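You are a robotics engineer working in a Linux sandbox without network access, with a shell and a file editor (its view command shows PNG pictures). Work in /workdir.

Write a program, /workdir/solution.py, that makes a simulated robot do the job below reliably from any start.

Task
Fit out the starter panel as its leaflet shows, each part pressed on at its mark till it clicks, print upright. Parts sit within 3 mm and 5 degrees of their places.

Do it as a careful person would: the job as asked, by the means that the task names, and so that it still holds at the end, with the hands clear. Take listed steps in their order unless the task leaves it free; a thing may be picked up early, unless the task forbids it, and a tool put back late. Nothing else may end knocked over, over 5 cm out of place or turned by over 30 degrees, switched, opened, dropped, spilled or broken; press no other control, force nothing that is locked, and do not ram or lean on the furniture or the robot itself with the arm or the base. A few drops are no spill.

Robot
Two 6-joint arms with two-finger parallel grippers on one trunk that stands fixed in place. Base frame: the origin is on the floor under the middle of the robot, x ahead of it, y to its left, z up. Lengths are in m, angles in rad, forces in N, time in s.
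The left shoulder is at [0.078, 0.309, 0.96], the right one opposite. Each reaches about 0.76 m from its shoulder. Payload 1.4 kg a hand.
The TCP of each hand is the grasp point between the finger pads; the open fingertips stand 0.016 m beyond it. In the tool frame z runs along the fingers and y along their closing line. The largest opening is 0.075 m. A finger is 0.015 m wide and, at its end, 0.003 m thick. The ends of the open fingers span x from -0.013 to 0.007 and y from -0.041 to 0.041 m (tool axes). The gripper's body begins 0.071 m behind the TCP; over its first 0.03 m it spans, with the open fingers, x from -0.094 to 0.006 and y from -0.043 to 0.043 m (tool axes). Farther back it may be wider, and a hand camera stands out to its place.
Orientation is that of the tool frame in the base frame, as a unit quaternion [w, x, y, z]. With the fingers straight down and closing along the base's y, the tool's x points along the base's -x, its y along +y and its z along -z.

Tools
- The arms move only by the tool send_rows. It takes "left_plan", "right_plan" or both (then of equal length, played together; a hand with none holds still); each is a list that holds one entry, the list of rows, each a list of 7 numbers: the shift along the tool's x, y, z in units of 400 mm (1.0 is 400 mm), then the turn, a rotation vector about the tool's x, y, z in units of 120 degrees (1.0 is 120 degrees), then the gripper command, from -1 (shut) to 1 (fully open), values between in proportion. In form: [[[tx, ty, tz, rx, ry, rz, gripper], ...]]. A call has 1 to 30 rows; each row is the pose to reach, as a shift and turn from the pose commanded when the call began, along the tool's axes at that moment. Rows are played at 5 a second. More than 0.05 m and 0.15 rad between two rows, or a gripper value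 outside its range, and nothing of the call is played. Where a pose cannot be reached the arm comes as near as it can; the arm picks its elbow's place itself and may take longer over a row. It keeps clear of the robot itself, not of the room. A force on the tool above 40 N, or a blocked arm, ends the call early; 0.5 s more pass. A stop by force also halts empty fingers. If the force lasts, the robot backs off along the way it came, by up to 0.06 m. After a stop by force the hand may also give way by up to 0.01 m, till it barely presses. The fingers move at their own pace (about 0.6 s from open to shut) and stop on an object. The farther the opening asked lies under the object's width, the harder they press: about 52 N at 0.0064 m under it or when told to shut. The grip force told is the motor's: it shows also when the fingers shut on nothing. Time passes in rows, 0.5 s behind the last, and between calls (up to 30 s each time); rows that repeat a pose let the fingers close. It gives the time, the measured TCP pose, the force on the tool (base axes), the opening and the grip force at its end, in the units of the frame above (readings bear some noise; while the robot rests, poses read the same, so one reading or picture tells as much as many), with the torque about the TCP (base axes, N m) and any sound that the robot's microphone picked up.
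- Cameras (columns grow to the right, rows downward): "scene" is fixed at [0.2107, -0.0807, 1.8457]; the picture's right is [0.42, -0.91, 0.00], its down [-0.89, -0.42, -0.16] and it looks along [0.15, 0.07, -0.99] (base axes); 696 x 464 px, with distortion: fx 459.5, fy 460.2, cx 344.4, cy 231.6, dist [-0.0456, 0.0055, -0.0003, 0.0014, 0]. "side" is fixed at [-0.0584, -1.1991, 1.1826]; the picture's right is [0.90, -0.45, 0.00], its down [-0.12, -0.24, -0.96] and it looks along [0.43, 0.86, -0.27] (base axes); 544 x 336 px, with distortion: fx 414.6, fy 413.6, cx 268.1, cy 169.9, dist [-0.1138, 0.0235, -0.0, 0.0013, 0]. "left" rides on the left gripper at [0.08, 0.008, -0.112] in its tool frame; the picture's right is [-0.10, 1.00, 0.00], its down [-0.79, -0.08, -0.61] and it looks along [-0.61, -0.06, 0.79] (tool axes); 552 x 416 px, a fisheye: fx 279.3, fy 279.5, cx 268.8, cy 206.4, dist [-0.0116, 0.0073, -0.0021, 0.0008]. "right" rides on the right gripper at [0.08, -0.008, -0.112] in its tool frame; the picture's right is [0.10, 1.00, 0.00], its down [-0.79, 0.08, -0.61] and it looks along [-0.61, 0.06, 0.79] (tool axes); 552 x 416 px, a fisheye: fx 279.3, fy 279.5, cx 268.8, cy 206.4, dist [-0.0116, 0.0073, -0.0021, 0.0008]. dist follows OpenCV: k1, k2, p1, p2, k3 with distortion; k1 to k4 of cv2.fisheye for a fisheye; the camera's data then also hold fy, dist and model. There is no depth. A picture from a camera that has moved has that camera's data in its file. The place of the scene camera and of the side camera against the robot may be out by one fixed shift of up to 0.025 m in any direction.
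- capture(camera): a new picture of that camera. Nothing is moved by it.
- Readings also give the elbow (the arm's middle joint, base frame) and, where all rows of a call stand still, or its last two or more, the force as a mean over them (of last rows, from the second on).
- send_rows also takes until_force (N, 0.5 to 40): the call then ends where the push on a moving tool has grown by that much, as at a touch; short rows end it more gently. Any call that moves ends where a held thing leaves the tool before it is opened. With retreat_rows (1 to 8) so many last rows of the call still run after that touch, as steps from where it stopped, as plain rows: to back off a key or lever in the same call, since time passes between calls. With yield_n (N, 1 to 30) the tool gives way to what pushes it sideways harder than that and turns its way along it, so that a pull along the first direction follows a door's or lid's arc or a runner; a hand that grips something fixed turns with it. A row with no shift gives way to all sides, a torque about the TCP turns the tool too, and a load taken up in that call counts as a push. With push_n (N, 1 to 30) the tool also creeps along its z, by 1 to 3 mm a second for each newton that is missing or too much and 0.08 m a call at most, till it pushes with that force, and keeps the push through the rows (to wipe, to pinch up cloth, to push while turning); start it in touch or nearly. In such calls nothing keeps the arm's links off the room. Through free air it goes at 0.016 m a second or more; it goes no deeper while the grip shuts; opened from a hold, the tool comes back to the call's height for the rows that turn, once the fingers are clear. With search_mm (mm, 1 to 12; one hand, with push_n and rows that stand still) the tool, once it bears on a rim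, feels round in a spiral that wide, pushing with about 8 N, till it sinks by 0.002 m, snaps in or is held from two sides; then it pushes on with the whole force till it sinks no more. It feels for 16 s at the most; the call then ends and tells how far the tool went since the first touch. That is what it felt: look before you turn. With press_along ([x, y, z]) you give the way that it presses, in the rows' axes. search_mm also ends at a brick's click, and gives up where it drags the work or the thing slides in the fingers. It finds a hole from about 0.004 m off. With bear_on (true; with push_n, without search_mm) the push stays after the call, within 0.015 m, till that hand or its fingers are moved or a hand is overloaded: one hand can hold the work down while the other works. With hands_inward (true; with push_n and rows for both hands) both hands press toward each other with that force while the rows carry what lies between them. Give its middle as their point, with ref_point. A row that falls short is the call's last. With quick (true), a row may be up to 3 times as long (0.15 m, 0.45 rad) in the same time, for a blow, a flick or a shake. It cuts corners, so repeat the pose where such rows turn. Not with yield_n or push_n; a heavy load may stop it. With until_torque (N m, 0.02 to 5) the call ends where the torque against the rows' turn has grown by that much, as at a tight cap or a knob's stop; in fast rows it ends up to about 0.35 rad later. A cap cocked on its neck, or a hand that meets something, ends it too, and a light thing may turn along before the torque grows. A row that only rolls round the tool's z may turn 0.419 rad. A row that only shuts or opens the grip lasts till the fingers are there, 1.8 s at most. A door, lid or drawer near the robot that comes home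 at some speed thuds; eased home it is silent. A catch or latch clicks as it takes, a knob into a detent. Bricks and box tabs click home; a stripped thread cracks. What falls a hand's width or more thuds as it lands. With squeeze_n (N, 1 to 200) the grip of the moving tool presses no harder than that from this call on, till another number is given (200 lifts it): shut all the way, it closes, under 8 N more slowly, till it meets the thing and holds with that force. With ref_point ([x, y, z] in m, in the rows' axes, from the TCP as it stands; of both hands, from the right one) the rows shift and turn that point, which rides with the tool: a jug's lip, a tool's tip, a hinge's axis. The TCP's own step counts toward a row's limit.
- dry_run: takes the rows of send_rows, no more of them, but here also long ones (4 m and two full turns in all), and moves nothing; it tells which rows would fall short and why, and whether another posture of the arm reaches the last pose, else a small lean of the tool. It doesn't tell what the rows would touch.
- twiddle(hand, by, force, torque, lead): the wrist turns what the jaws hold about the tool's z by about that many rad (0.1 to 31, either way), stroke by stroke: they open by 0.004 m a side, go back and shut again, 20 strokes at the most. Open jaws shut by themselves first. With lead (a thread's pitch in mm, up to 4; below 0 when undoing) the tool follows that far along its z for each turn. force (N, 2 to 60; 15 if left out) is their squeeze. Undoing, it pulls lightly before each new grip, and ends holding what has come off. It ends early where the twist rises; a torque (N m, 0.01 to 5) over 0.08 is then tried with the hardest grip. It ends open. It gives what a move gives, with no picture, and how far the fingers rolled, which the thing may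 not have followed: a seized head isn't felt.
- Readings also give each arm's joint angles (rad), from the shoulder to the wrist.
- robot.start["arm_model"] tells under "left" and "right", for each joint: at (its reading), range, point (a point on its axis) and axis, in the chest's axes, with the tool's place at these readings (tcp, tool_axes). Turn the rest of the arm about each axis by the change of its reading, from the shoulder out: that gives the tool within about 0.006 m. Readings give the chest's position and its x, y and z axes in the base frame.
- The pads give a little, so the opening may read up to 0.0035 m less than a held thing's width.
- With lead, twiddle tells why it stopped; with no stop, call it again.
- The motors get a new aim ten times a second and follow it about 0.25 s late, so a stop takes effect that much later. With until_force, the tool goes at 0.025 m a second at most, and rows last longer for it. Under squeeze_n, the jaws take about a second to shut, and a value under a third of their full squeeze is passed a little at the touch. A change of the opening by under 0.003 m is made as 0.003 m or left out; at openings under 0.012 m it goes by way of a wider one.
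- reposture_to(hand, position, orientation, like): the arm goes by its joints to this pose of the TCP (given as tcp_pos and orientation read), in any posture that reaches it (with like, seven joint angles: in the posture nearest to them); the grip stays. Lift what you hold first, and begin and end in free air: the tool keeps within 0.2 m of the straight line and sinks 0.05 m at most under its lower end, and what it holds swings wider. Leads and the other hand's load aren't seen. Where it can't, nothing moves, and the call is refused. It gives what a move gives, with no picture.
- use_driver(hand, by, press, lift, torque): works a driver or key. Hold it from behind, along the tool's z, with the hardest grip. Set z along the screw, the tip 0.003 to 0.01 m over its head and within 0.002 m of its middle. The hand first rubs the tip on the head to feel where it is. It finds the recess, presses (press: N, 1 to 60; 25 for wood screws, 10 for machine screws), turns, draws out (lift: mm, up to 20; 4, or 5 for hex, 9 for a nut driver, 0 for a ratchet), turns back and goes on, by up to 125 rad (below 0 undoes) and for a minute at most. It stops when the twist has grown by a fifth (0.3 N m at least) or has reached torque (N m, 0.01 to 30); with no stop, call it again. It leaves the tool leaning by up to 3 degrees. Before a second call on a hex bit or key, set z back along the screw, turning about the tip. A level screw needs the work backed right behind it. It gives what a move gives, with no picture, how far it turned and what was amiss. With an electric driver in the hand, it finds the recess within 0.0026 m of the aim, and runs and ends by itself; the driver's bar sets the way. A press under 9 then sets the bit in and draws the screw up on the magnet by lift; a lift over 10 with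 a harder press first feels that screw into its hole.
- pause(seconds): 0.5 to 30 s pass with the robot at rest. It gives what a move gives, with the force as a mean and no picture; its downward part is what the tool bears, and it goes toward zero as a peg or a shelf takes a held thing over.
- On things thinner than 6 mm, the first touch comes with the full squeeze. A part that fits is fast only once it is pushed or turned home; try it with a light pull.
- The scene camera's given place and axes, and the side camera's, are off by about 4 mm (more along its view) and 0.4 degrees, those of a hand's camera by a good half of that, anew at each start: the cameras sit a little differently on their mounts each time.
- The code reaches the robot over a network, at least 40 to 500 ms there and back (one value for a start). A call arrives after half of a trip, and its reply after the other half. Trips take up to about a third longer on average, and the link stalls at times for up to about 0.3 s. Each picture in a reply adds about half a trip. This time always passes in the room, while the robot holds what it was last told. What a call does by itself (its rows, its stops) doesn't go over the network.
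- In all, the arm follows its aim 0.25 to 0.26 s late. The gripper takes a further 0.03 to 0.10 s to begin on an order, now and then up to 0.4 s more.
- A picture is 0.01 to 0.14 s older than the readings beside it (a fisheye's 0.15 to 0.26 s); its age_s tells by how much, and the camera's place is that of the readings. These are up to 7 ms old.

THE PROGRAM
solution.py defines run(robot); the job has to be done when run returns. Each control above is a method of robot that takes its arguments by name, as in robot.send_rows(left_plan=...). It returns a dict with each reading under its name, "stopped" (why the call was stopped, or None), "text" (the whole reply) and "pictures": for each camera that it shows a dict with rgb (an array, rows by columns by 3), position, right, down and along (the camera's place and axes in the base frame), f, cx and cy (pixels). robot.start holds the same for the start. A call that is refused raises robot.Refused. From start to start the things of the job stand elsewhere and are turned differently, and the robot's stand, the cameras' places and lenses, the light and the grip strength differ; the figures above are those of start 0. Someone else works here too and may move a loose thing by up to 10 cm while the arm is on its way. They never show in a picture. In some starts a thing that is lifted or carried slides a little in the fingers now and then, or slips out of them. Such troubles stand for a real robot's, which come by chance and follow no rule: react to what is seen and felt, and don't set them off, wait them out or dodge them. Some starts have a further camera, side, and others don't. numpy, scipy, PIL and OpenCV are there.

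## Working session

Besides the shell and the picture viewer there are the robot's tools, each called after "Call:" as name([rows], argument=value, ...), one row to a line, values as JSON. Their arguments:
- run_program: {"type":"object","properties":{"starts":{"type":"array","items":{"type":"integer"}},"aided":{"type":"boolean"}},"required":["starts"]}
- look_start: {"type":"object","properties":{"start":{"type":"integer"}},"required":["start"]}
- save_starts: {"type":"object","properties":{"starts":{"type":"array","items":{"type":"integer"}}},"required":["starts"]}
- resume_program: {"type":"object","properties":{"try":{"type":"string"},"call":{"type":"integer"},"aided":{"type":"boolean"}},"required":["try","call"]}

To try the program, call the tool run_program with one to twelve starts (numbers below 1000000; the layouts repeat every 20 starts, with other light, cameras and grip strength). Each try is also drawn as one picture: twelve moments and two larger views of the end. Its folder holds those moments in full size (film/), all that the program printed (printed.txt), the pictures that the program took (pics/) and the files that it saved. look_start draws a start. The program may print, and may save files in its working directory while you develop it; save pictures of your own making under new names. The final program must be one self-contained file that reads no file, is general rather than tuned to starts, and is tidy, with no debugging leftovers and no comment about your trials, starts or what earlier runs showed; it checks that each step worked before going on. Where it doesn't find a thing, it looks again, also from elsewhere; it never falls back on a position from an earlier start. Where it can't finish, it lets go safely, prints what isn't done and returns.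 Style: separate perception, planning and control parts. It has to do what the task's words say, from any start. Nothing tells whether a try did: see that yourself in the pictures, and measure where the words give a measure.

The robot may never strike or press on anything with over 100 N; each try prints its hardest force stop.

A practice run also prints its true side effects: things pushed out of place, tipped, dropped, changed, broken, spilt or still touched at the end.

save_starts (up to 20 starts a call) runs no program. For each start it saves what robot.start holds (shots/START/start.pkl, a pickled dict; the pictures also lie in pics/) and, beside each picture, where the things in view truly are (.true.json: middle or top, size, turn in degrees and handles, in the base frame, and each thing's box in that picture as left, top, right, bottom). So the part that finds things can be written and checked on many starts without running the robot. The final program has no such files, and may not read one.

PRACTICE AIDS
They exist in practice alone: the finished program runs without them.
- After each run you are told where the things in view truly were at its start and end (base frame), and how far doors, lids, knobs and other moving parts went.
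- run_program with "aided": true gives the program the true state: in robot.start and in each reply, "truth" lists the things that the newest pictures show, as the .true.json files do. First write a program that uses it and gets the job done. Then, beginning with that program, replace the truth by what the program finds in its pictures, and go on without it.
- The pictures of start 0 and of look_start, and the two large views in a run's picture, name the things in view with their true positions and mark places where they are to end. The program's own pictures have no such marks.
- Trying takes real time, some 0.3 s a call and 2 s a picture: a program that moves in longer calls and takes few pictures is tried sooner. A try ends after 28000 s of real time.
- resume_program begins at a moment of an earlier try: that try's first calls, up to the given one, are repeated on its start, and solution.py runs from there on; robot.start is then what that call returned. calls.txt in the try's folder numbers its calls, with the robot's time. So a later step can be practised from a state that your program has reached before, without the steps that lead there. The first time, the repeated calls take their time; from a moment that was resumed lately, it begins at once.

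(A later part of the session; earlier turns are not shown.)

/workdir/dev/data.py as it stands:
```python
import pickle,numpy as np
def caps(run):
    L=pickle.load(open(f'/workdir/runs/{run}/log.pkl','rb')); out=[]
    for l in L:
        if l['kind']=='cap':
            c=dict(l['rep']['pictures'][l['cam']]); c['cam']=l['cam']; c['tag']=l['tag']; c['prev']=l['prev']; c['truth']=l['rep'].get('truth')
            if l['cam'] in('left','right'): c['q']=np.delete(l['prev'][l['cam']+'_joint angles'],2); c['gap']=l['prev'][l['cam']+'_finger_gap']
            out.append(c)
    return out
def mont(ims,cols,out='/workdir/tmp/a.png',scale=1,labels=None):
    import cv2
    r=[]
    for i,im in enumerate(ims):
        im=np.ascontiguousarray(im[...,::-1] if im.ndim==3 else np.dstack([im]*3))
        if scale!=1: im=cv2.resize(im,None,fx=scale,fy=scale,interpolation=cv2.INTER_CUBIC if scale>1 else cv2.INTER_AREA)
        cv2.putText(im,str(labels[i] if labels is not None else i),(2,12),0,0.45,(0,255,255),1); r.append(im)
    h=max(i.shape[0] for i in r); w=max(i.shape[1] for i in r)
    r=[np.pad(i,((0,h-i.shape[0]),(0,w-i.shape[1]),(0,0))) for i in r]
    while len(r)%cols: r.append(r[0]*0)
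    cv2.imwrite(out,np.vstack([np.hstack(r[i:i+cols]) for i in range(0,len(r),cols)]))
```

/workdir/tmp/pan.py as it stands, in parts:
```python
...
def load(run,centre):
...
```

```bash
cd /workdir && cat runs/008_start4/out.txt | cut -c1-220
```

```text
right hand would fall short: row 24, 25, 26, 27, 28, 29, 30 (row 24: the arm would meet the robot's body; short by 0.005 m and 0.0 rad; no clear posture reaches the last pose from here; it does with the tool turned by [-
beam 23 [12.   8.2] 19 [  84.    0. -117.]
right hand would fall short: row 19, 20, 21, 22, 23, 24, 25, 26, 27, 28, 29, 30 (row 19: the arm would meet the robot's body; short by 0.004 m and 0.0 rad; no clear posture reaches the last pose from here)
beam 18 [7.5 3.4] 100 [ -5.4  11.4 -53. ]
beam 15 [12.3  8.5] 88 [-78.1  11.4 -53. ]
beam none -5 19
beam 14 [21.  18.4] 88 [-78.1  11.4 -53. ]
beam 27 [-8.3 -8.2] 19 [  84.    0. -117.]
beam 22 [11.4  7.4] 88 [-78.1  11.4 -53. ]
beam 20 [15.5 11.8] 100 [ -5.4  11.4 -53. ]
beam none -15 16
beam 29 [-31.6 -32.1] 19 [  84.    0. -117.]
beam none -5 19
beam none -32 18
beam 16 [9.7 5.6] 88 [-78.1  11.4 -53. ]
beam none -14 19
beam none -13 19
beam 20 [ -9.8 -13.9] 19 [  84.    0. -117.]
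beam none -15 19
beam 20 [-14.7 -18.8] 19 [  84.    0. -117.]
beam 24 [5.1 1.1] 18 [ -44.    0. -166.]
beam 19 [9.7 5.6] 88 [-78.1  11.4 -53. ]
beam 18 [11.7  8.2] 18 [ -44.    0. -166.]
beam 17 [13.5 10. ] 18 [ -44.    0. -166.]
beam 21 [ -6.9 -11. ] 88 [-78.1  11.4 -53. ]
beam 28 [ 1.6 -2.6] 76 [-57.2   9.1 -38. ]
beam none -30 19
beam 26 [-3.9 -8. ] 19 [  84.    0. -117.]
beam 20 [ -8.6 -12.7] 19 [  84.    0. -117.]
beam 24 [-2.6 -6.8] 19 [  84.    0. -117.]
beam none -29 19
beam 23 [-0.4 -4.5] 88 [-78.1  11.4 -53. ]
beam none -26 19
beam none -15 19
beam 23 [11.   7.1] 94 [-41.7  11.4 -53. ]
beam none -7 19
beam 18 [16.8 12.8] 3 [-83.  33. -74.]
beam none -21 19
beam 20 [-0.7 -4.8] 19 [  84.    0. -117.]
beam 22 [-3.8 -7.9] 19 [  84.    0. -117.]
beam 27 [-5.  -9.3] 19 [  84.    0. -117.]
beam 25 [-12.  -16.1] 19 [  84.    0. -117.]
 look 9 left match 0.32 pred err [  4.    0.7 -18.2  45.8  32.6  34.3] post [-0.7  0.8  0.2  4.3  5.1  0.3]
[[ 11.3   5.8  38.4   5.5   4.2   7.2]
 [-14.6  19.   -1.1  15.3 -22.  -10.7]
 [  1.6   0.7  -0.9   1.2  -3.    2.1]
 [  0.   -0.7   0.2   1.4  -1.7  -0. ]
 [  2.2   0.3  -0.    3.2   2.3   3.2]] [[ -5.6 -23.5 -15.2 -13.9 -13.  -10.7]
 [  6.5  22.3  14.7  10.7  11.9   9.4]] panel [  389.9    -0.9   731.6    -7.6     1.  -1560.6]
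 look 34 right match 0.29 pred err [ 13.1   4.6 -34.4 -57.6   0.7 -39.7] post [ 13.1   4.6 -34.4 -57.6   0.7 -39.7]
[[ 16.8   8.3  36.9   8.5  -4.8   7.5]
 [  8.7  -3.6   8.8  -8.4  -9.9 -20.8]
 [  1.   -0.4   1.7  -6.1   5.   -1. ]
 [  0.    0.6  -0.2   8.8  -1.6  -0. ]
 [  2.5  -0.1   0.2   2.    2.2   1.7]] [[ -5.5 -25.3 -17.2 -12.4 -11.9 -10.2]
 [  5.9  20.2  15.5  12.4  10.2   9.5]] panel [  387.2     4.8   733.3    -2.9    10.4 -1560.8]
PICK rail contactor 0.94 [-2.2 -4.4 -2.6 -0.1 -5.   1.7]
   cost 0.6324194594689952 pad [ 0.   0.  63.9] z [ 0.  0. -1.] x [-1.  0. -0.]
   again 0.85 [ 0.  -0.  -0.7  1.7 13.8 -0.9]
   settle [6.2 1.1]
   gap 0.046 0.045901599999999994 53.4
   inhand 0.81 [ -1.2  -0.3   0.1  -2.4 -14.9  -0.9] sd [0.2 0.1 0.2 3.  2.7 2.9] panel 0.70 [ 0.2  0.9  0.4 -5.3  0.   0.5]
   inhand 0.84 [-0.1 -0.1  0.1  0.4  1.3  0. ] sd [0.1 0.1 0.2 2.4 2.2 2.4] panel 0.80 [-1.2  0.8  0.2 -5.1 -2.   5.2]
   seen 64 [ 17.   -3.5  49.3 -16.7   1.3 -10.5]
   inhand 0.75 [-0.1 -0.   0.1  0.6  1.5  0.1] sd [0.1 0.1 0.2 2.5 2.5 2.5] panel 0.78 [-0.1  1.   0.8 -3.1  1.7  3.3]
   seen 66 [  7.8  -3.7   6.5 -14.    5.8  -3.1]
  TRY 1 4
   settle [6.2 6.6 6.6 6.6 6.6 6.6]
   inhand 0.86 [-0.1  0.   0.   0.3 -1.2  0.1] sd [0.1 0.1 0.2 2.5 2.6 2.5] panel 0.77 [-1.   1.5  1.1 -3.6 -3.2  3. ]
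   seen 73 [  2.3  -0.2   4.3 -13.2  -4.6  -1. ]
   down [ 3.3  0.8  2.8 -9.8 -8.3 -0.8] [-0.2 -1.8  4. ]
   push [-0. -0. -3.] off [  3.5   0.6   2.7 -10.5  -8.9  -1.1] F [ 0.2 -1.5  3.3] 0.046
   push [-0. -0. -6.] off [  3.5  -0.    2.  -13.3  -8.7  -0.7] F [-0.8 -0.9  4.8] 0.046
   inhand 0.85 [-0.   0.   0.   0.1  0.   0. ] sd [0.1 0.1 0.2 2.5 2.6 2.5] panel 0.77 [ 0.4  0.9 -0.9 -3.3  0.4  2.9]
   seen 77 [  2.3  -0.1   3.8 -12.8  -6.2  -1.3]
   inhand 0.85 [ 0.   0.  -0.   0.4  0.1 -0. ] sd [0.1 0.1 0.2 2.5 2.6 2.5] panel 0.77 [ 0.3  0.7 -0.7 -2.6  0.1  2.5]
   seen 78 [  2.3  -0.2   3.8 -13.1  -6.4  -1.5]
  TRY 1 2.5
   settle [5.2 4.9 4.9 4.9 4.9 4.9]
   inhand 0.85 [ 0.  -0.   0.   0.1 -0.3  0.1] sd [0.1 0.1 0.2 2.5 2.6 2.4] panel 0.77 [0.3 0.3 1.2 0.5 1.  2.1]
   seen 85 [  2.3  -0.2   3.9 -13.5  -6.1  -1.5]
   down [  3.3  -0.4   2.7 -12.1  -7.7  -3.1] [3.7 2.8 5.8]
   push [-0. -0. -3.] off [  3.1  -0.2   2.6 -12.5  -8.1  -1.9] F [3.  2.1 3.6] 0.046
   push [-0. -0. -6.] off [  2.5  -1.4   1.6 -15.6  -5.5  -3. ] F [1.1 0.3 6.2] 0.046
   inhand 0.85 [-0.   0.  -0.  -0.6  0.2 -0.1] sd [0.1 0.1 0.2 2.5 2.6 2.5] panel 0.77 [ 0.7  1.2 -1.  -3.   0.1 -0.9]
   seen 89 [  2.3  -0.2   3.6 -11.6  -6.1  -0.3]
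   inhand 0.85 [ 0.   0.   0.   0.5  0.4 -0.1] sd [0.1 0.1 0.2 2.5 2.6 2.4] panel 0.76 [ 0.6  1.1 -0.9 -2.2 -0.2 -0.8]
   seen 90 [  2.2  -0.1   3.6 -12.4  -6.   -0.4]
  TRY 1 0
   settle [4.6 4.5 4.4 4.5 4.5 4.5]
   inhand 0.86 [ 0.  -0.  -0.  -0.3 -0.2 -0.2] sd [0.1 0.1 0.2 2.5 2.6 2.4] panel 0.77 [-0.2  0.5  1.5 -1.   0.7  0.3]
   seen 97 [  2.2  -0.1   3.8 -10.2  -7.8   0.1]
   down [ 3.5 -0.5  2.2 -7.9 -8.6 -1.5] [4.1 3.6 3.5]
   push [-0. -0. -3.] off [ 3.6 -0.5  2.2 -8.1 -8.8 -2.3] F [1.6 1.7 3.6] 0.046
   push [-0. -0. -6.] off [  4.1  -0.2   2.1  -7.1 -10.6  -2.3] F [1.9 2.4 5.9] 0.046
   inhand 0.85 [ 0.   0.  -0.   0.4  0.1  0.1] sd [0.1 0.1 0.2 2.6 2.6 2.5] panel 0.77 [ 1.5  0.5 -0.  -0.8  4.4 -2.5]
   seen 101 [ 2.2 -0.2  3.6 -7.8 -6.8  0.1]
   push [ -0.  -0. -10.] off [ 1.9 -0.5  1.8 -8.2 -7.1  0.1] F [ 0.9 -0.2  8.2] 0.046
   push [ -0.  -0. -14.] off [ 1.3 -1.2  1.4 -9.8 -5.9  0.1] F [ 1.9  1.5 12.4] 0.046
   push [ -0.  -0. -18.] off [  1.1  -1.2  -1.5 -10.4  -6.6   2. ] F [-0.9  0.5 14.2] 0.046
   !! 106 send_rows {'heard': 'snap'} None
   push [ -0.  -0. -23.] off [ 1.4 -0.9 -3.5 -9.7 -7.3  2. ] F [ 1.9  2.8 19.1] 0.046
   push [ -0.  -0. -28.] off [  0.4  -2.9  -5.1 -14.4  -4.9   1.1] F [ 2.3  0.9 21.9] 0.046
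   inhand 0.79 [-0.1 -0.   0.1 -0.3 -2.8  0.3] sd [0.1 0.1 0.2 2.5 3.1 2.7] panel 0.76 [-0.2  2.4 -3.4 -9.4  0.6 -1.7]
   seen 107 [  2.4  -0.2  -1.9  -5.6 -11.1  -0.1]
   push [0. 0. 0.] off [  4.4   2.3   1.5   1.  -17.   -0. ] F [-0.7 -1.1  2.1] 0.046
PICK overload relay 0.85 [ -1.6  -4.   -4.    3.3 -17.   -6.9]
   cost 0.8094391807370575 pad [12.9  0.  58.9] z [-0.1  0.  -1. ] x [ 1.   0.  -0.1]
   again 0.82 [-1.9  0.3  0.  -6.1 20.5 10.7]
   settle [3.1 2.2 1.3]
   gap 0.0414 0.0420012 53.7
   inhand 0.81 [  0.5   0.2   0.2 -13.7   5.5   3.3] sd [0.2 0.1 0.2 3.3 3.1 3.8] panel 0.64 [ 0.2 -0.9  0.7  0.   0.9 -5.4]
   inhand 0.73 [ 1.1 -0.1  2.3  3.2 24.7 -2.8] sd [0.2 0.1 0.3 2.8 3.2 2.9] panel 0.84 [ 0.9  0.6  1.4  4.8  8.3 -8.4]
   seen 123 [ 18.2  -3.4  50.1  -4.3 -41.4  12.2]
   inhand 0.82 [-0.4 -0.   0.8  1.6  4.1 -1.7] sd [0.2 0.1 0.2 2.6 3.  2.9] panel 0.86 [ 1.3 -0.4  0.   6.2  7.5 -4.2]
   seen 125 [ 11.8  -3.1   9.4  -7.8 -13.9  -1.7]
  TRY 8 0
   settle [1.8 1.3 0.9]
   inhand 0.76 [-0.1  0.   0.3 -0.1  1.1 -0.3] sd [0.2 0.1 0.2 2.6 3.1 2.9] panel 0.88 [ 1.2 -0.1  0.9  4.1  4.  -4.2]
   seen 129 [ 8.2 -0.6  8.4 -0.1 -1.9  2.4]
   down [ 9.8 -1.1 -1.1 -1.5 -3.4 -0.1] [-1.4  0.3  2.1]
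   push [-0. -0. -3.] off [ 9.6 -1.3 -1.1 -0.7 -3.9  2.3] F [ 2.4 -3.1  1. ] 0.0414
   push [-0. -0. -6.] off [ 9.5 -1.5 -1.1 -1.4 -3.4  2.4] F [-1.6  0.9  3.5] 0.0414
   inhand 0.81 [ 0.1  0.  -0.2  0.9 -0.2 -0.6] sd [0.2 0.1 0.2 2.6 3.  2.8] panel 0.86 [ 0.9 -1.   0.2  6.6  1.7  0.3]
   seen 133 [ 9.4 -0.3 -0.4  1.9 -1.7 -1.6]
   push [ -0.  -0. -10.] off [ 9.6 -0.8 -1.2  1.3 -3.8 -0.4] F [ 0.8 -0.1  7.2] 0.0414
   push [ -0.  -0. -14.] off [ 9.7 -1.1 -1.2  0.  -4.  -0.4] F [ 1.2  0.1 11. ] 0.0414
   push [ -0.  -0. -18.] off [10.1 -1.3 -1.9 -3.9 -3.2 -1.8] F [ 2.4 -1.5 15.3] 0.0414
   push [ -0.  -0. -23.] off [10.8 -2.4 -3.2 -7.8 -4.9 -0.5] F [-1.5 -0.  19.9] 0.0414
   push [ -0.  -0. -28.] off [ 12.9  -4.7  -4.7 -12.8 -11.    0.6] F [ 1.1 -1.2 24.2] 0.0414
   inhand 0.82 [-0.   0.   0.   0.8 -2.1 -0.1] sd [0.2 0.1 0.2 2.6 2.9 2.8] panel 0.85 [ -2.2  -4.4  -3.2  15.5 -11.7   1.1]
   seen 139 [ 9.4 -0.3 -0.7 -2.2  3.9 -1.6]
  TRY 4 0
   settle [3.5 3.6 4.2 2.5 2.4 2.3]
   inhand 0.82 [-0.  -0.   0.1  0.5 -1.9 -0.3] sd [0.2 0.1 0.2 2.6 3.  2.8] panel 0.87 [ 1.3 -1.1  0.5  5.1  2.6  3.1]
   seen 146 [  9.6  -1.7   6.1 -10.   -8.4  -0.8]
   down [ 7.6 -0.4 -0.7 -6.8 -8.7 -9.5] [ 2.6 -0.3  1.8]
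   push [-0. -0. -3.] off [ 7.8 -0.1 -0.7 -7.2 -8.1 -9.3] F [-1.8  1.2  2.3] 0.0414
   push [-0. -0. -6.] off [ 7.5 -0.5 -0.7 -7.2 -8.2 -8.1] F [ 1.8 -0.3  5.4] 0.0414
   inhand 0.82 [ 0.1  0.  -0.1  0.4 -0.9 -0.1] sd [0.2 0.1 0.2 2.6 2.9 2.8] panel 0.86 [ 1.4 -1.4  0.1  4.5  1.4  3.2]
   seen 150 [ 7.9 -0.  -0.3 -6.9 -6.5 -8.5]
   push [ -0.  -0. -10.] off [ 8.2 -0.3 -1.  -8.1 -8.  -8.5] F [-1.1  2.6  9.3] 0.0414
   push [ -0.  -0. -14.] off [ 8.9 -0.8 -1.5 -9.2 -9.5 -7.3] F [-0.   1.6 12.3] 0.0414
   push [ -0.  -0. -18.] off [ 8.7 -0.6 -2.1 -7.9 -8.  -7.2] F [ 0.5 -1.7 16. ] 0.0414
   push [ -0.  -0. -23.] off [  9.4  -2.2  -3.2  -9.8 -10.3  -5.3] F [-0.6  0.6 20.6] 0.0414
   push [ -0.  -0. -28.] off [ 12.   -4.4  -5.  -15.4 -17.1  -5.4] F [ 1.8 -1.4 24.3] 0.0414
   inhand 0.80 [ -0.1  -0.   -0.    1.2 -12.3  -0.2] sd [0.2 0.1 0.2 2.6 2.9 2.8] panel 0.86 [-2.  -4.5 -3.5 15.8 -9.9  3.6]
   seen 156 [ 7.8 -0.  -0.7 -2.5  6.2 -8. ]
  TRY 1 0
   settle [4.  4.3 3.9 2.4 3.1 3.9]
   inhand 0.82 [-0.  -0.   0.1  0.6 -0.7  0.2] sd [0.2 0.1 0.2 2.6 3.  2.8] panel 0.87 [ 1.3 -0.6  0.8  3.5  4.2 -0.2]
   seen 163 [ 5.9 -0.9  5.1 -5.6 -8.3 -1. ]
   down [ 4.4 -0.2 -0.7 -4.1 -9.  -4.4] [ 3.6 -2.8  1.5]
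   push [-0. -0. -3.] off [ 4.7  0.2 -0.7 -3.9 -9.  -4.1] F [ 1.4 -1.5  1.8] 0.0414
   push [-0. -0. -6.] off [ 4.4 -0.2 -0.7 -4.1 -9.  -4.4] F [-0.5  0.8  3.1] 0.0414
   inhand 0.82 [ 0.1  0.  -0.1  0.3 -1.2 -0. ] sd [0.2 0.1 0.2 2.6 2.9 2.8] panel 0.86 [ 1.7 -0.8  0.3  2.9  3.9  2.1]
   seen 167 [ 5.1  0.  -0.3 -4.5 -7.8 -6.4]
   push [ -0.  -0. -10.] off [ 5.4 -0.2 -1.  -5.6 -9.4 -5. ] F [-0.6  1.5  8.5] 0.0414
   push [ -0.  -0. -14.] off [ 5.4 -0.2 -1.  -5.6 -9.4 -5. ] F [ 0.1  0.3 12.5] 0.0414
   push [ -0.  -0. -18.] off [  5.9  -1.5  -2.2  -6.8 -10.9  -3.1] F [-2.1  0.5 18.1] 0.0414
   push [ -0.  -0. -23.] off [  6.9  -2.3  -3.4  -9.3 -14.   -3.1] F [-0.3  1.2 19.9] 0.0414
   push [ -0.  -0. -28.] off [  9.2  -4.2  -4.9 -13.4 -19.3  -1.9] F [-0.7  0.  25.8] 0.0414
   inhand 0.80 [ -0.1  -0.   -0.    0.6 -13.9  -0. ] sd [0.2 0.1 0.2 2.6 2.9 2.9] panel 0.86 [-1.4 -4.  -3.3 13.8 -8.   5. ]
   seen 173 [ 5.   0.1 -0.6 -2.2  6.  -6.6]
   push [0. 0. 0.] off [ 1.9  3.9  3.3  8.  16.6 -9.7] F [ 0.7 -1.2  2.7] 0.0414
PICK wide breaker 0.86 [-3.  -4.5 -2.8 -0.2 -5.9 -1.9]
   cost 0.858507075497922 pad [ 0.   0.  56.6] z [ 0.1  0.  -1. ] x [-1.   0.  -0.1]
   again 0.84 [-0.2  0.5  0.3 -0.8 14.8  0.8]
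   settle [0.7]
   gap 0.0448 0.0446012 53.9
   inhand 0.80 [-0.2 -0.3  0.3 -1.8 -4.  -4.4] sd [0.1 0.1 0.2 2.7 2.3 2.6] panel 0.59 [ 0.2  0.7 -0.6  1.  -3.4  0.6]
   inhand 0.72 [ 0.2  0.  -0.2  0.3 -3.5  0.1] sd [0.1 0.1 0.2 2.4 2.5 2.3] panel 0.75 [-2.2 -0.8  2.3  7.2 -1.9  1.9]
   seen 187 [ 13.6  -7.2  50.5 -25.5   2.8  -8.4]
   inhand 0.68 [-0.  -0.   0.1  1.4 -3.2 -0.5] sd [0.1 0.1 0.2 2.5 3.1 2.5] panel 0.65 [-0.4 -1.   1.   4.6 -3.3  1.4]
   seen 189 [  3.6  -3.8   7.4 -16.1   2.9   2.5]
  TRY 1 -2.5
   settle [3.4 4.9 3.1 1.3 1.2]
   inhand 0.67 [ 0.  -0.  -0.1  0.6 -1.5  0.3] sd [0.1 0.1 0.2 2.5 3.3 2.5] panel 0.57 [-0.  -0.6  0.5  1.8 -2.1  0.9]
   seen 195 [ 1.  -3.1  9.4 -6.1  6.2 -3.7]
   down [ 1.3 -4.1  5.4 -6.8  3.  -0.4] [3.9 5.3 4.3]
   push [-0. -0. -3.] off [ 1.3 -5.1  4.7 -8.4  4.2 -1.7] F [-0.9  0.7  5.1] 0.0448
   push [-0. -0. -6.] off [ 1.3 -5.1  4.7 -8.4  4.2 -1.7] F [-0.2 -0.5  7.3] 0.0448
   inhand 0.68 [ 0.  -0.  -0.  -0.1  0.2  0.8] sd [0.1 0.1 0.2 2.5 3.2 2.5] panel 0.61 [ 0.4  0.5 -0.8 -0.4 -2.1 -3.2]
   seen 199 [ 0.7 -3.9  5.9 -7.   4.3  1.8]
   push [ -0.  -0. -10.] off [ 1.1 -3.7  5.4 -6.6  3.2  1.8] F [ 1.6  4.9 12.7] 0.0448
   push [ -0.  -0. -14.] off [  0.7  -4.9   4.  -10.7   4.2   1.7] F [-2.  -3.2 15.5] 0.0448
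   push [ -0.  -0. -18.] off [  1.1  -5.3   3.5 -10.7   4.2   0.4] F [ 0.5  0.3 19.5] 0.0448
   push [ -0.  -0. -23.] off [  0.3  -7.3   1.  -16.6   6.1   0.3] F [ 0.6  0.8 23.1] 0.0448
   push [ -0.  -0. -28.] off [  0.1  -7.7   0.6 -15.1   4.9   1.7] F [ 0.8  2.2 27.3] 0.0448
 look 206 left match 0.47 pred err [ -1.1   0.3  -1.5  -1.  -19.9   0.4] post [ -1.    0.3  -1.5  -0.8 -19.3   0.4]
   inhand 0.67 [-0.  -0.   0.1  0.2  0.2  0.9] sd [0.1 0.1 0.2 2.5 3.3 2.5] panel 0.47 [ -1.1   0.3  -1.5  -1.  -19.9   0.4]
   seen 205 [  2.6  -7.8   1.5 -14.2 -12.7  -2.1]
  TRY 1 0
   settle [3.2 1. ]
   inhand 0.70 [-0.   0.  -0.1 -0.6 -3.7 -0.6] sd [0.1 0.1 0.2 2.5 3.1 2.5] panel 0.60 [ 0.4 -1.   1.7  4.4 -0.8  0.8]
   seen 208 [ 0.4 -1.8  7.5 -9.1 11.5 -2.1]
   down [ 1.9 -0.7  3.7  0.9 -1.  -1.5] [7.1 9.7 0.7]
   push [-0. -0. -3.] off [ 1.6 -1.7  2.8 -1.6  0.6 -2.1] F [-1.8 -2.1  2.7] 0.0448
   push [-0. -0. -6.] off [ 1.8 -2.   1.9 -3.2  0.  -2.2] F [-1.6 -2.9  4.6] 0.0448
   inhand 0.68 [-0.1 -0.   0.2  0.2  1.6  0.1] sd [0.1 0.1 0.2 2.5 3.1 2.5] panel 0.62 [ 0.1  0.6 -1.2 -1.9 -1.2 -1. ]
   seen 212 [ 1.9 -0.1  4.4  2.   1.2  0.1]
   push [ -0.  -0. -10.] off [ 2.5 -0.3  2.7  3.7  0.1 -1.2] F [1.9 1.6 8.8] 0.0448
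   push [ -0.  -0. -14.] off [ 2.7 -0.7  1.5  1.9 -0.8 -1.3] F [-1.2 -2.8 11.2] 0.0448
   !! 216 send_rows {'heard': 'snap'} None
   push [ -0.  -0. -18.] off [ 1.9 -1.8 -2.5 -3.8  3.1 -1.3] F [-1.6 -4.5 14.8] 0.0448
   push [ -0.  -0. -23.] off [ 2.5 -1.4 -3.  -2.8  1.2 -1.4] F [ 1.  -0.2 19.8] 0.0448
   push [ -0.  -0. -28.] off [  1.5  -4.6  -5.3 -13.1   3.3  -1.5] F [-1.5 -2.2 23.9] 0.0448
   inhand 0.72 [ 0.   0.  -0.2 -1.1 -2.1 -0.6] sd [0.1 0.1 0.2 2.5 2.9 2.5] panel 0.65 [ -0.7   4.1  -5.3 -14.6  -4.   -0.8]
   seen 218 [ 2.  -0.1 -0.9  0.9 -1.8  0.6]
   push [0. 0. 0.] off [ 3.8  5.3  5.4 16.6 -8.9  2.2] F [4.7 6.1 4. ] 0.0448
 look 224 left match 0.46 pred err [  4.6   2.3   0.1   6.9   6.6 -12.3] post [  4.3   2.2   0.    6.5   6.1 -11.9]
PICK narrow breaker 0.87 [-4.8 -8.5 -1.9  0.5 -3.9 13.6]
   cost 1.4855236226798065 pad [ 0.   0.  56.6] z [ 0.3  0.  -1. ] x [-1.   0.  -0.3]
 look 226 left match 0.46 pred err [ 1.   0.6 -0.7  4.5 -2.7 -5.4] post [ 0.8  0.3 -0.6  3.7 -2.7 -5.1]
   again 0.86 [ 0.7  4.1 -1.9 -2.2  6.6 -9.7]
   settle [1.9]
   gap 0.0445 0.0446012 54.1
   inhand 0.77 [ -3.5  -0.4   1.4   2.1 -16.1   5.2] sd [0.2 0.1 0.3 3.7 4.1 3.9] panel 0.53 [-2.9 -1.3  3.3  7.9 -3.9 -8.4]
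   inhand 0.71 [-0.   0.   0.   1.8  2.6  0.9] sd [0.2 0.1 0.3 2.7 3.6 3. ] panel 0.72 [-0.2 -1.7  0.8  4.8  3.6 -0.6]
   seen 231 [ 11.7  -2.7  53.2 -10.6   9.7 -20.6]
   inhand 0.64 [ 0.3 -0.   0.1  2.5  7.4 -2.3] sd [0.2 0.1 0.3 3.4 8.2 3.4] panel 0.70 [ 0.5 -1.1 -0.2 -0.1  1.2 -1.3]
   seen 233 [ 7.9 -1.6 11.5 -4.7  9.  -0.7]
  TRY 3 0
   settle [5.2 3.6 3.4 3.5 3.4 3.4]
   inhand 0.64 [ 0.  -0.  -0.   1.6  3.2 -1.2] sd [0.3 0.1 0.3 3.6 8.9 3.6] panel 0.70 [ 1.3  0.1  1.  -2.1  1.3 -0.8]
   seen 240 [ 1.9 -0.6  5.7 -0.6 19.4 -0.4]
   down [ 3.9 -0.2 -0.8  2.2  1.4 -1.9] [ 6.5  9.5 -1.8]
   push [-0. -0. -3.] off [ 4.4 -0.7 -1.5  2.1  1.4 -2.9] F [-1.2 -2.6  0.2] 0.0445
   push [-0. -0. -6.] off [ 4.2 -1.  -2.4  0.5  2.5 -2.9] F [3.1 3.3 5.7] 0.0445
   inhand 0.72 [-0.2 -0.   0.1  0.9  6.9 -0.3] sd [0.3 0.1 0.3 3.5 7.9 3.6] panel 0.64 [ 0.6  0.4 -0.2 -3.1  0.   1.8]
   seen 244 [ 4.4 -0.8 -1.3  1.   8.2 -4.8]
   push [ -0.  -0. -10.] off [ 3.5 -2.4 -2.8 -4.4 10.8 -5. ] F [-0.2 -0.9  7.2] 0.0445
   push [ -0.  -0. -14.] off [ 3.4 -2.6 -3.2 -5.2 11.4 -5. ] F [ 1.2  1.4 12.2] 0.0445
   push [ -0.  -0. -18.] off [  2.   -4.5  -4.7 -11.6  15.9  -4.9] F [ 0.6 -1.9 14.9] 0.0445
   push [ -0.  -0. -23.] off [  2.3  -5.3  -5.6 -13.2  17.1  -6.4] F [ 0.1 -0.1 19.6] 0.0445
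   push [ -0.  -0. -28.] off [  0.9  -8.1  -8.3 -21.5  20.5  -7.1] F [-0.8 -1.4 24.3] 0.0445
 look 251 left match 0.46 pred err [ -3.8   2.5  -3.5  -8.3 -14.3   6.4] post [ -3.7   2.5  -3.4  -8.1 -14.    6.2]
   inhand 0.71 [-0.   0.   0.1  1.1  3.9 -0.2] sd [0.3 0.1 0.3 3.5 8.6 3.7] panel 0.46 [ -3.8   2.5  -3.5  -8.3 -14.3   6.4]
   seen 250 [  5.1  -5.5  -4.  -15.9  10.1 -10.3]
  TRY 1 0
   settle [7.7 5.1 5.1 4.1 4.1 4.3]
   inhand 0.63 [ 0.1 -0.  -0.1  0.6  2.6 -0.7] sd [0.3 0.1 0.3 3.6 9.  3.7] panel 0.69 [-0.  -0.2  0.6 -2.5  0.4  0.4]
   seen 257 [ 0.9 -0.8  5.5 -1.8 23.7 -0.3]
   down [ 4.1 -0.3  2.5  4.  -4.  -6.3] [ 7.4  8.8 -1.3]
   push [-0. -0. -3.] off [ 3.6 -1.4 -0.6  1.1 -3.2 -6.5] F [-1.  -3.1  0.3] 0.0445
   push [-0. -0. -6.] off [ 4.3 -1.3 -1.9  2.2 -6.5 -5.9] F [2.7 2.7 3.6] 0.0445
   inhand 0.71 [-0.1 -0.   0.1  0.2  6.4 -0.3] sd [0.3 0.1 0.3 3.5 8.4 3.8] panel 0.64 [-0.2  0.3 -0.4 -2.1 -1.2  3.6]
   seen 261 [ 4.  -0.8 -1.   2.5 -1.8 -8.6]
   push [ -0.  -0. -10.] off [  4.   -2.1  -1.9  -0.7   0.5 -10. ] F [2.  1.4 7. ] 0.0445
   push [ -0.  -0. -14.] off [  3.1  -3.3  -3.2  -4.8   3.3 -10. ] F [ 1.2 -0.1 11. ] 0.0445
   push [ -0.  -0. -18.] off [  2.6  -3.9  -3.7  -6.9   5.  -11. ] F [ 0.  -0.6 15.5] 0.0445
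   push [ -0.  -0. -23.] off [  2.8  -4.6  -4.6 -10.    4.5 -10.3] F [ 0.3 -0.9 20.2] 0.0445
   push [ -0.  -0. -28.] off [  1.3  -7.8  -7.4 -19.7  11.2 -11.6] F [-0.7 -1.6 24.4] 0.0445
 look 268 left match 0.47 pred err [ -3.7   2.   -3.4 -10.1 -18.6   8.5] post [ -3.6   1.9  -3.4 -10.  -18.3   8.4]
   inhand 0.67 [-0.  -0.   0.   0.   4.8 -0.2] sd [0.3 0.1 0.4 3.6 8.5 3.8] panel 0.47 [ -3.7   2.   -3.4 -10.1 -18.6   8.5]
   seen 267 [  4.9  -5.5  -3.5 -10.4  -1.5 -14.1]
   push [0. 0. 0.] off [  9.1   1.7   3.9  10.7 -16.2 -12.7] F [4.1 6.3 3.4] 0.0445
```

```bash
cd /workdir && export OPENBLAS_NUM_THREADS=1 && cat > dev/show.py <<'E'
import sys,pickle; sys.path[:0]=['/workdir/dev']
from data import *
L=pickle.load(open(f'/workdir/runs/{sys.argv[1]}/log.pkl','rb')); I=[int(x) for x in sys.argv[2:]]
mont([L[i]['rep']['pictures'][L[i]['cam']]['rgb'][10:300,100:450][::-1,::-1] for i in I],3,scale=1.5,labels=I)
E
python dev/show.py 008_start4 66 77 107 129 133 173 212 261 267
```

```text
(no output)
```

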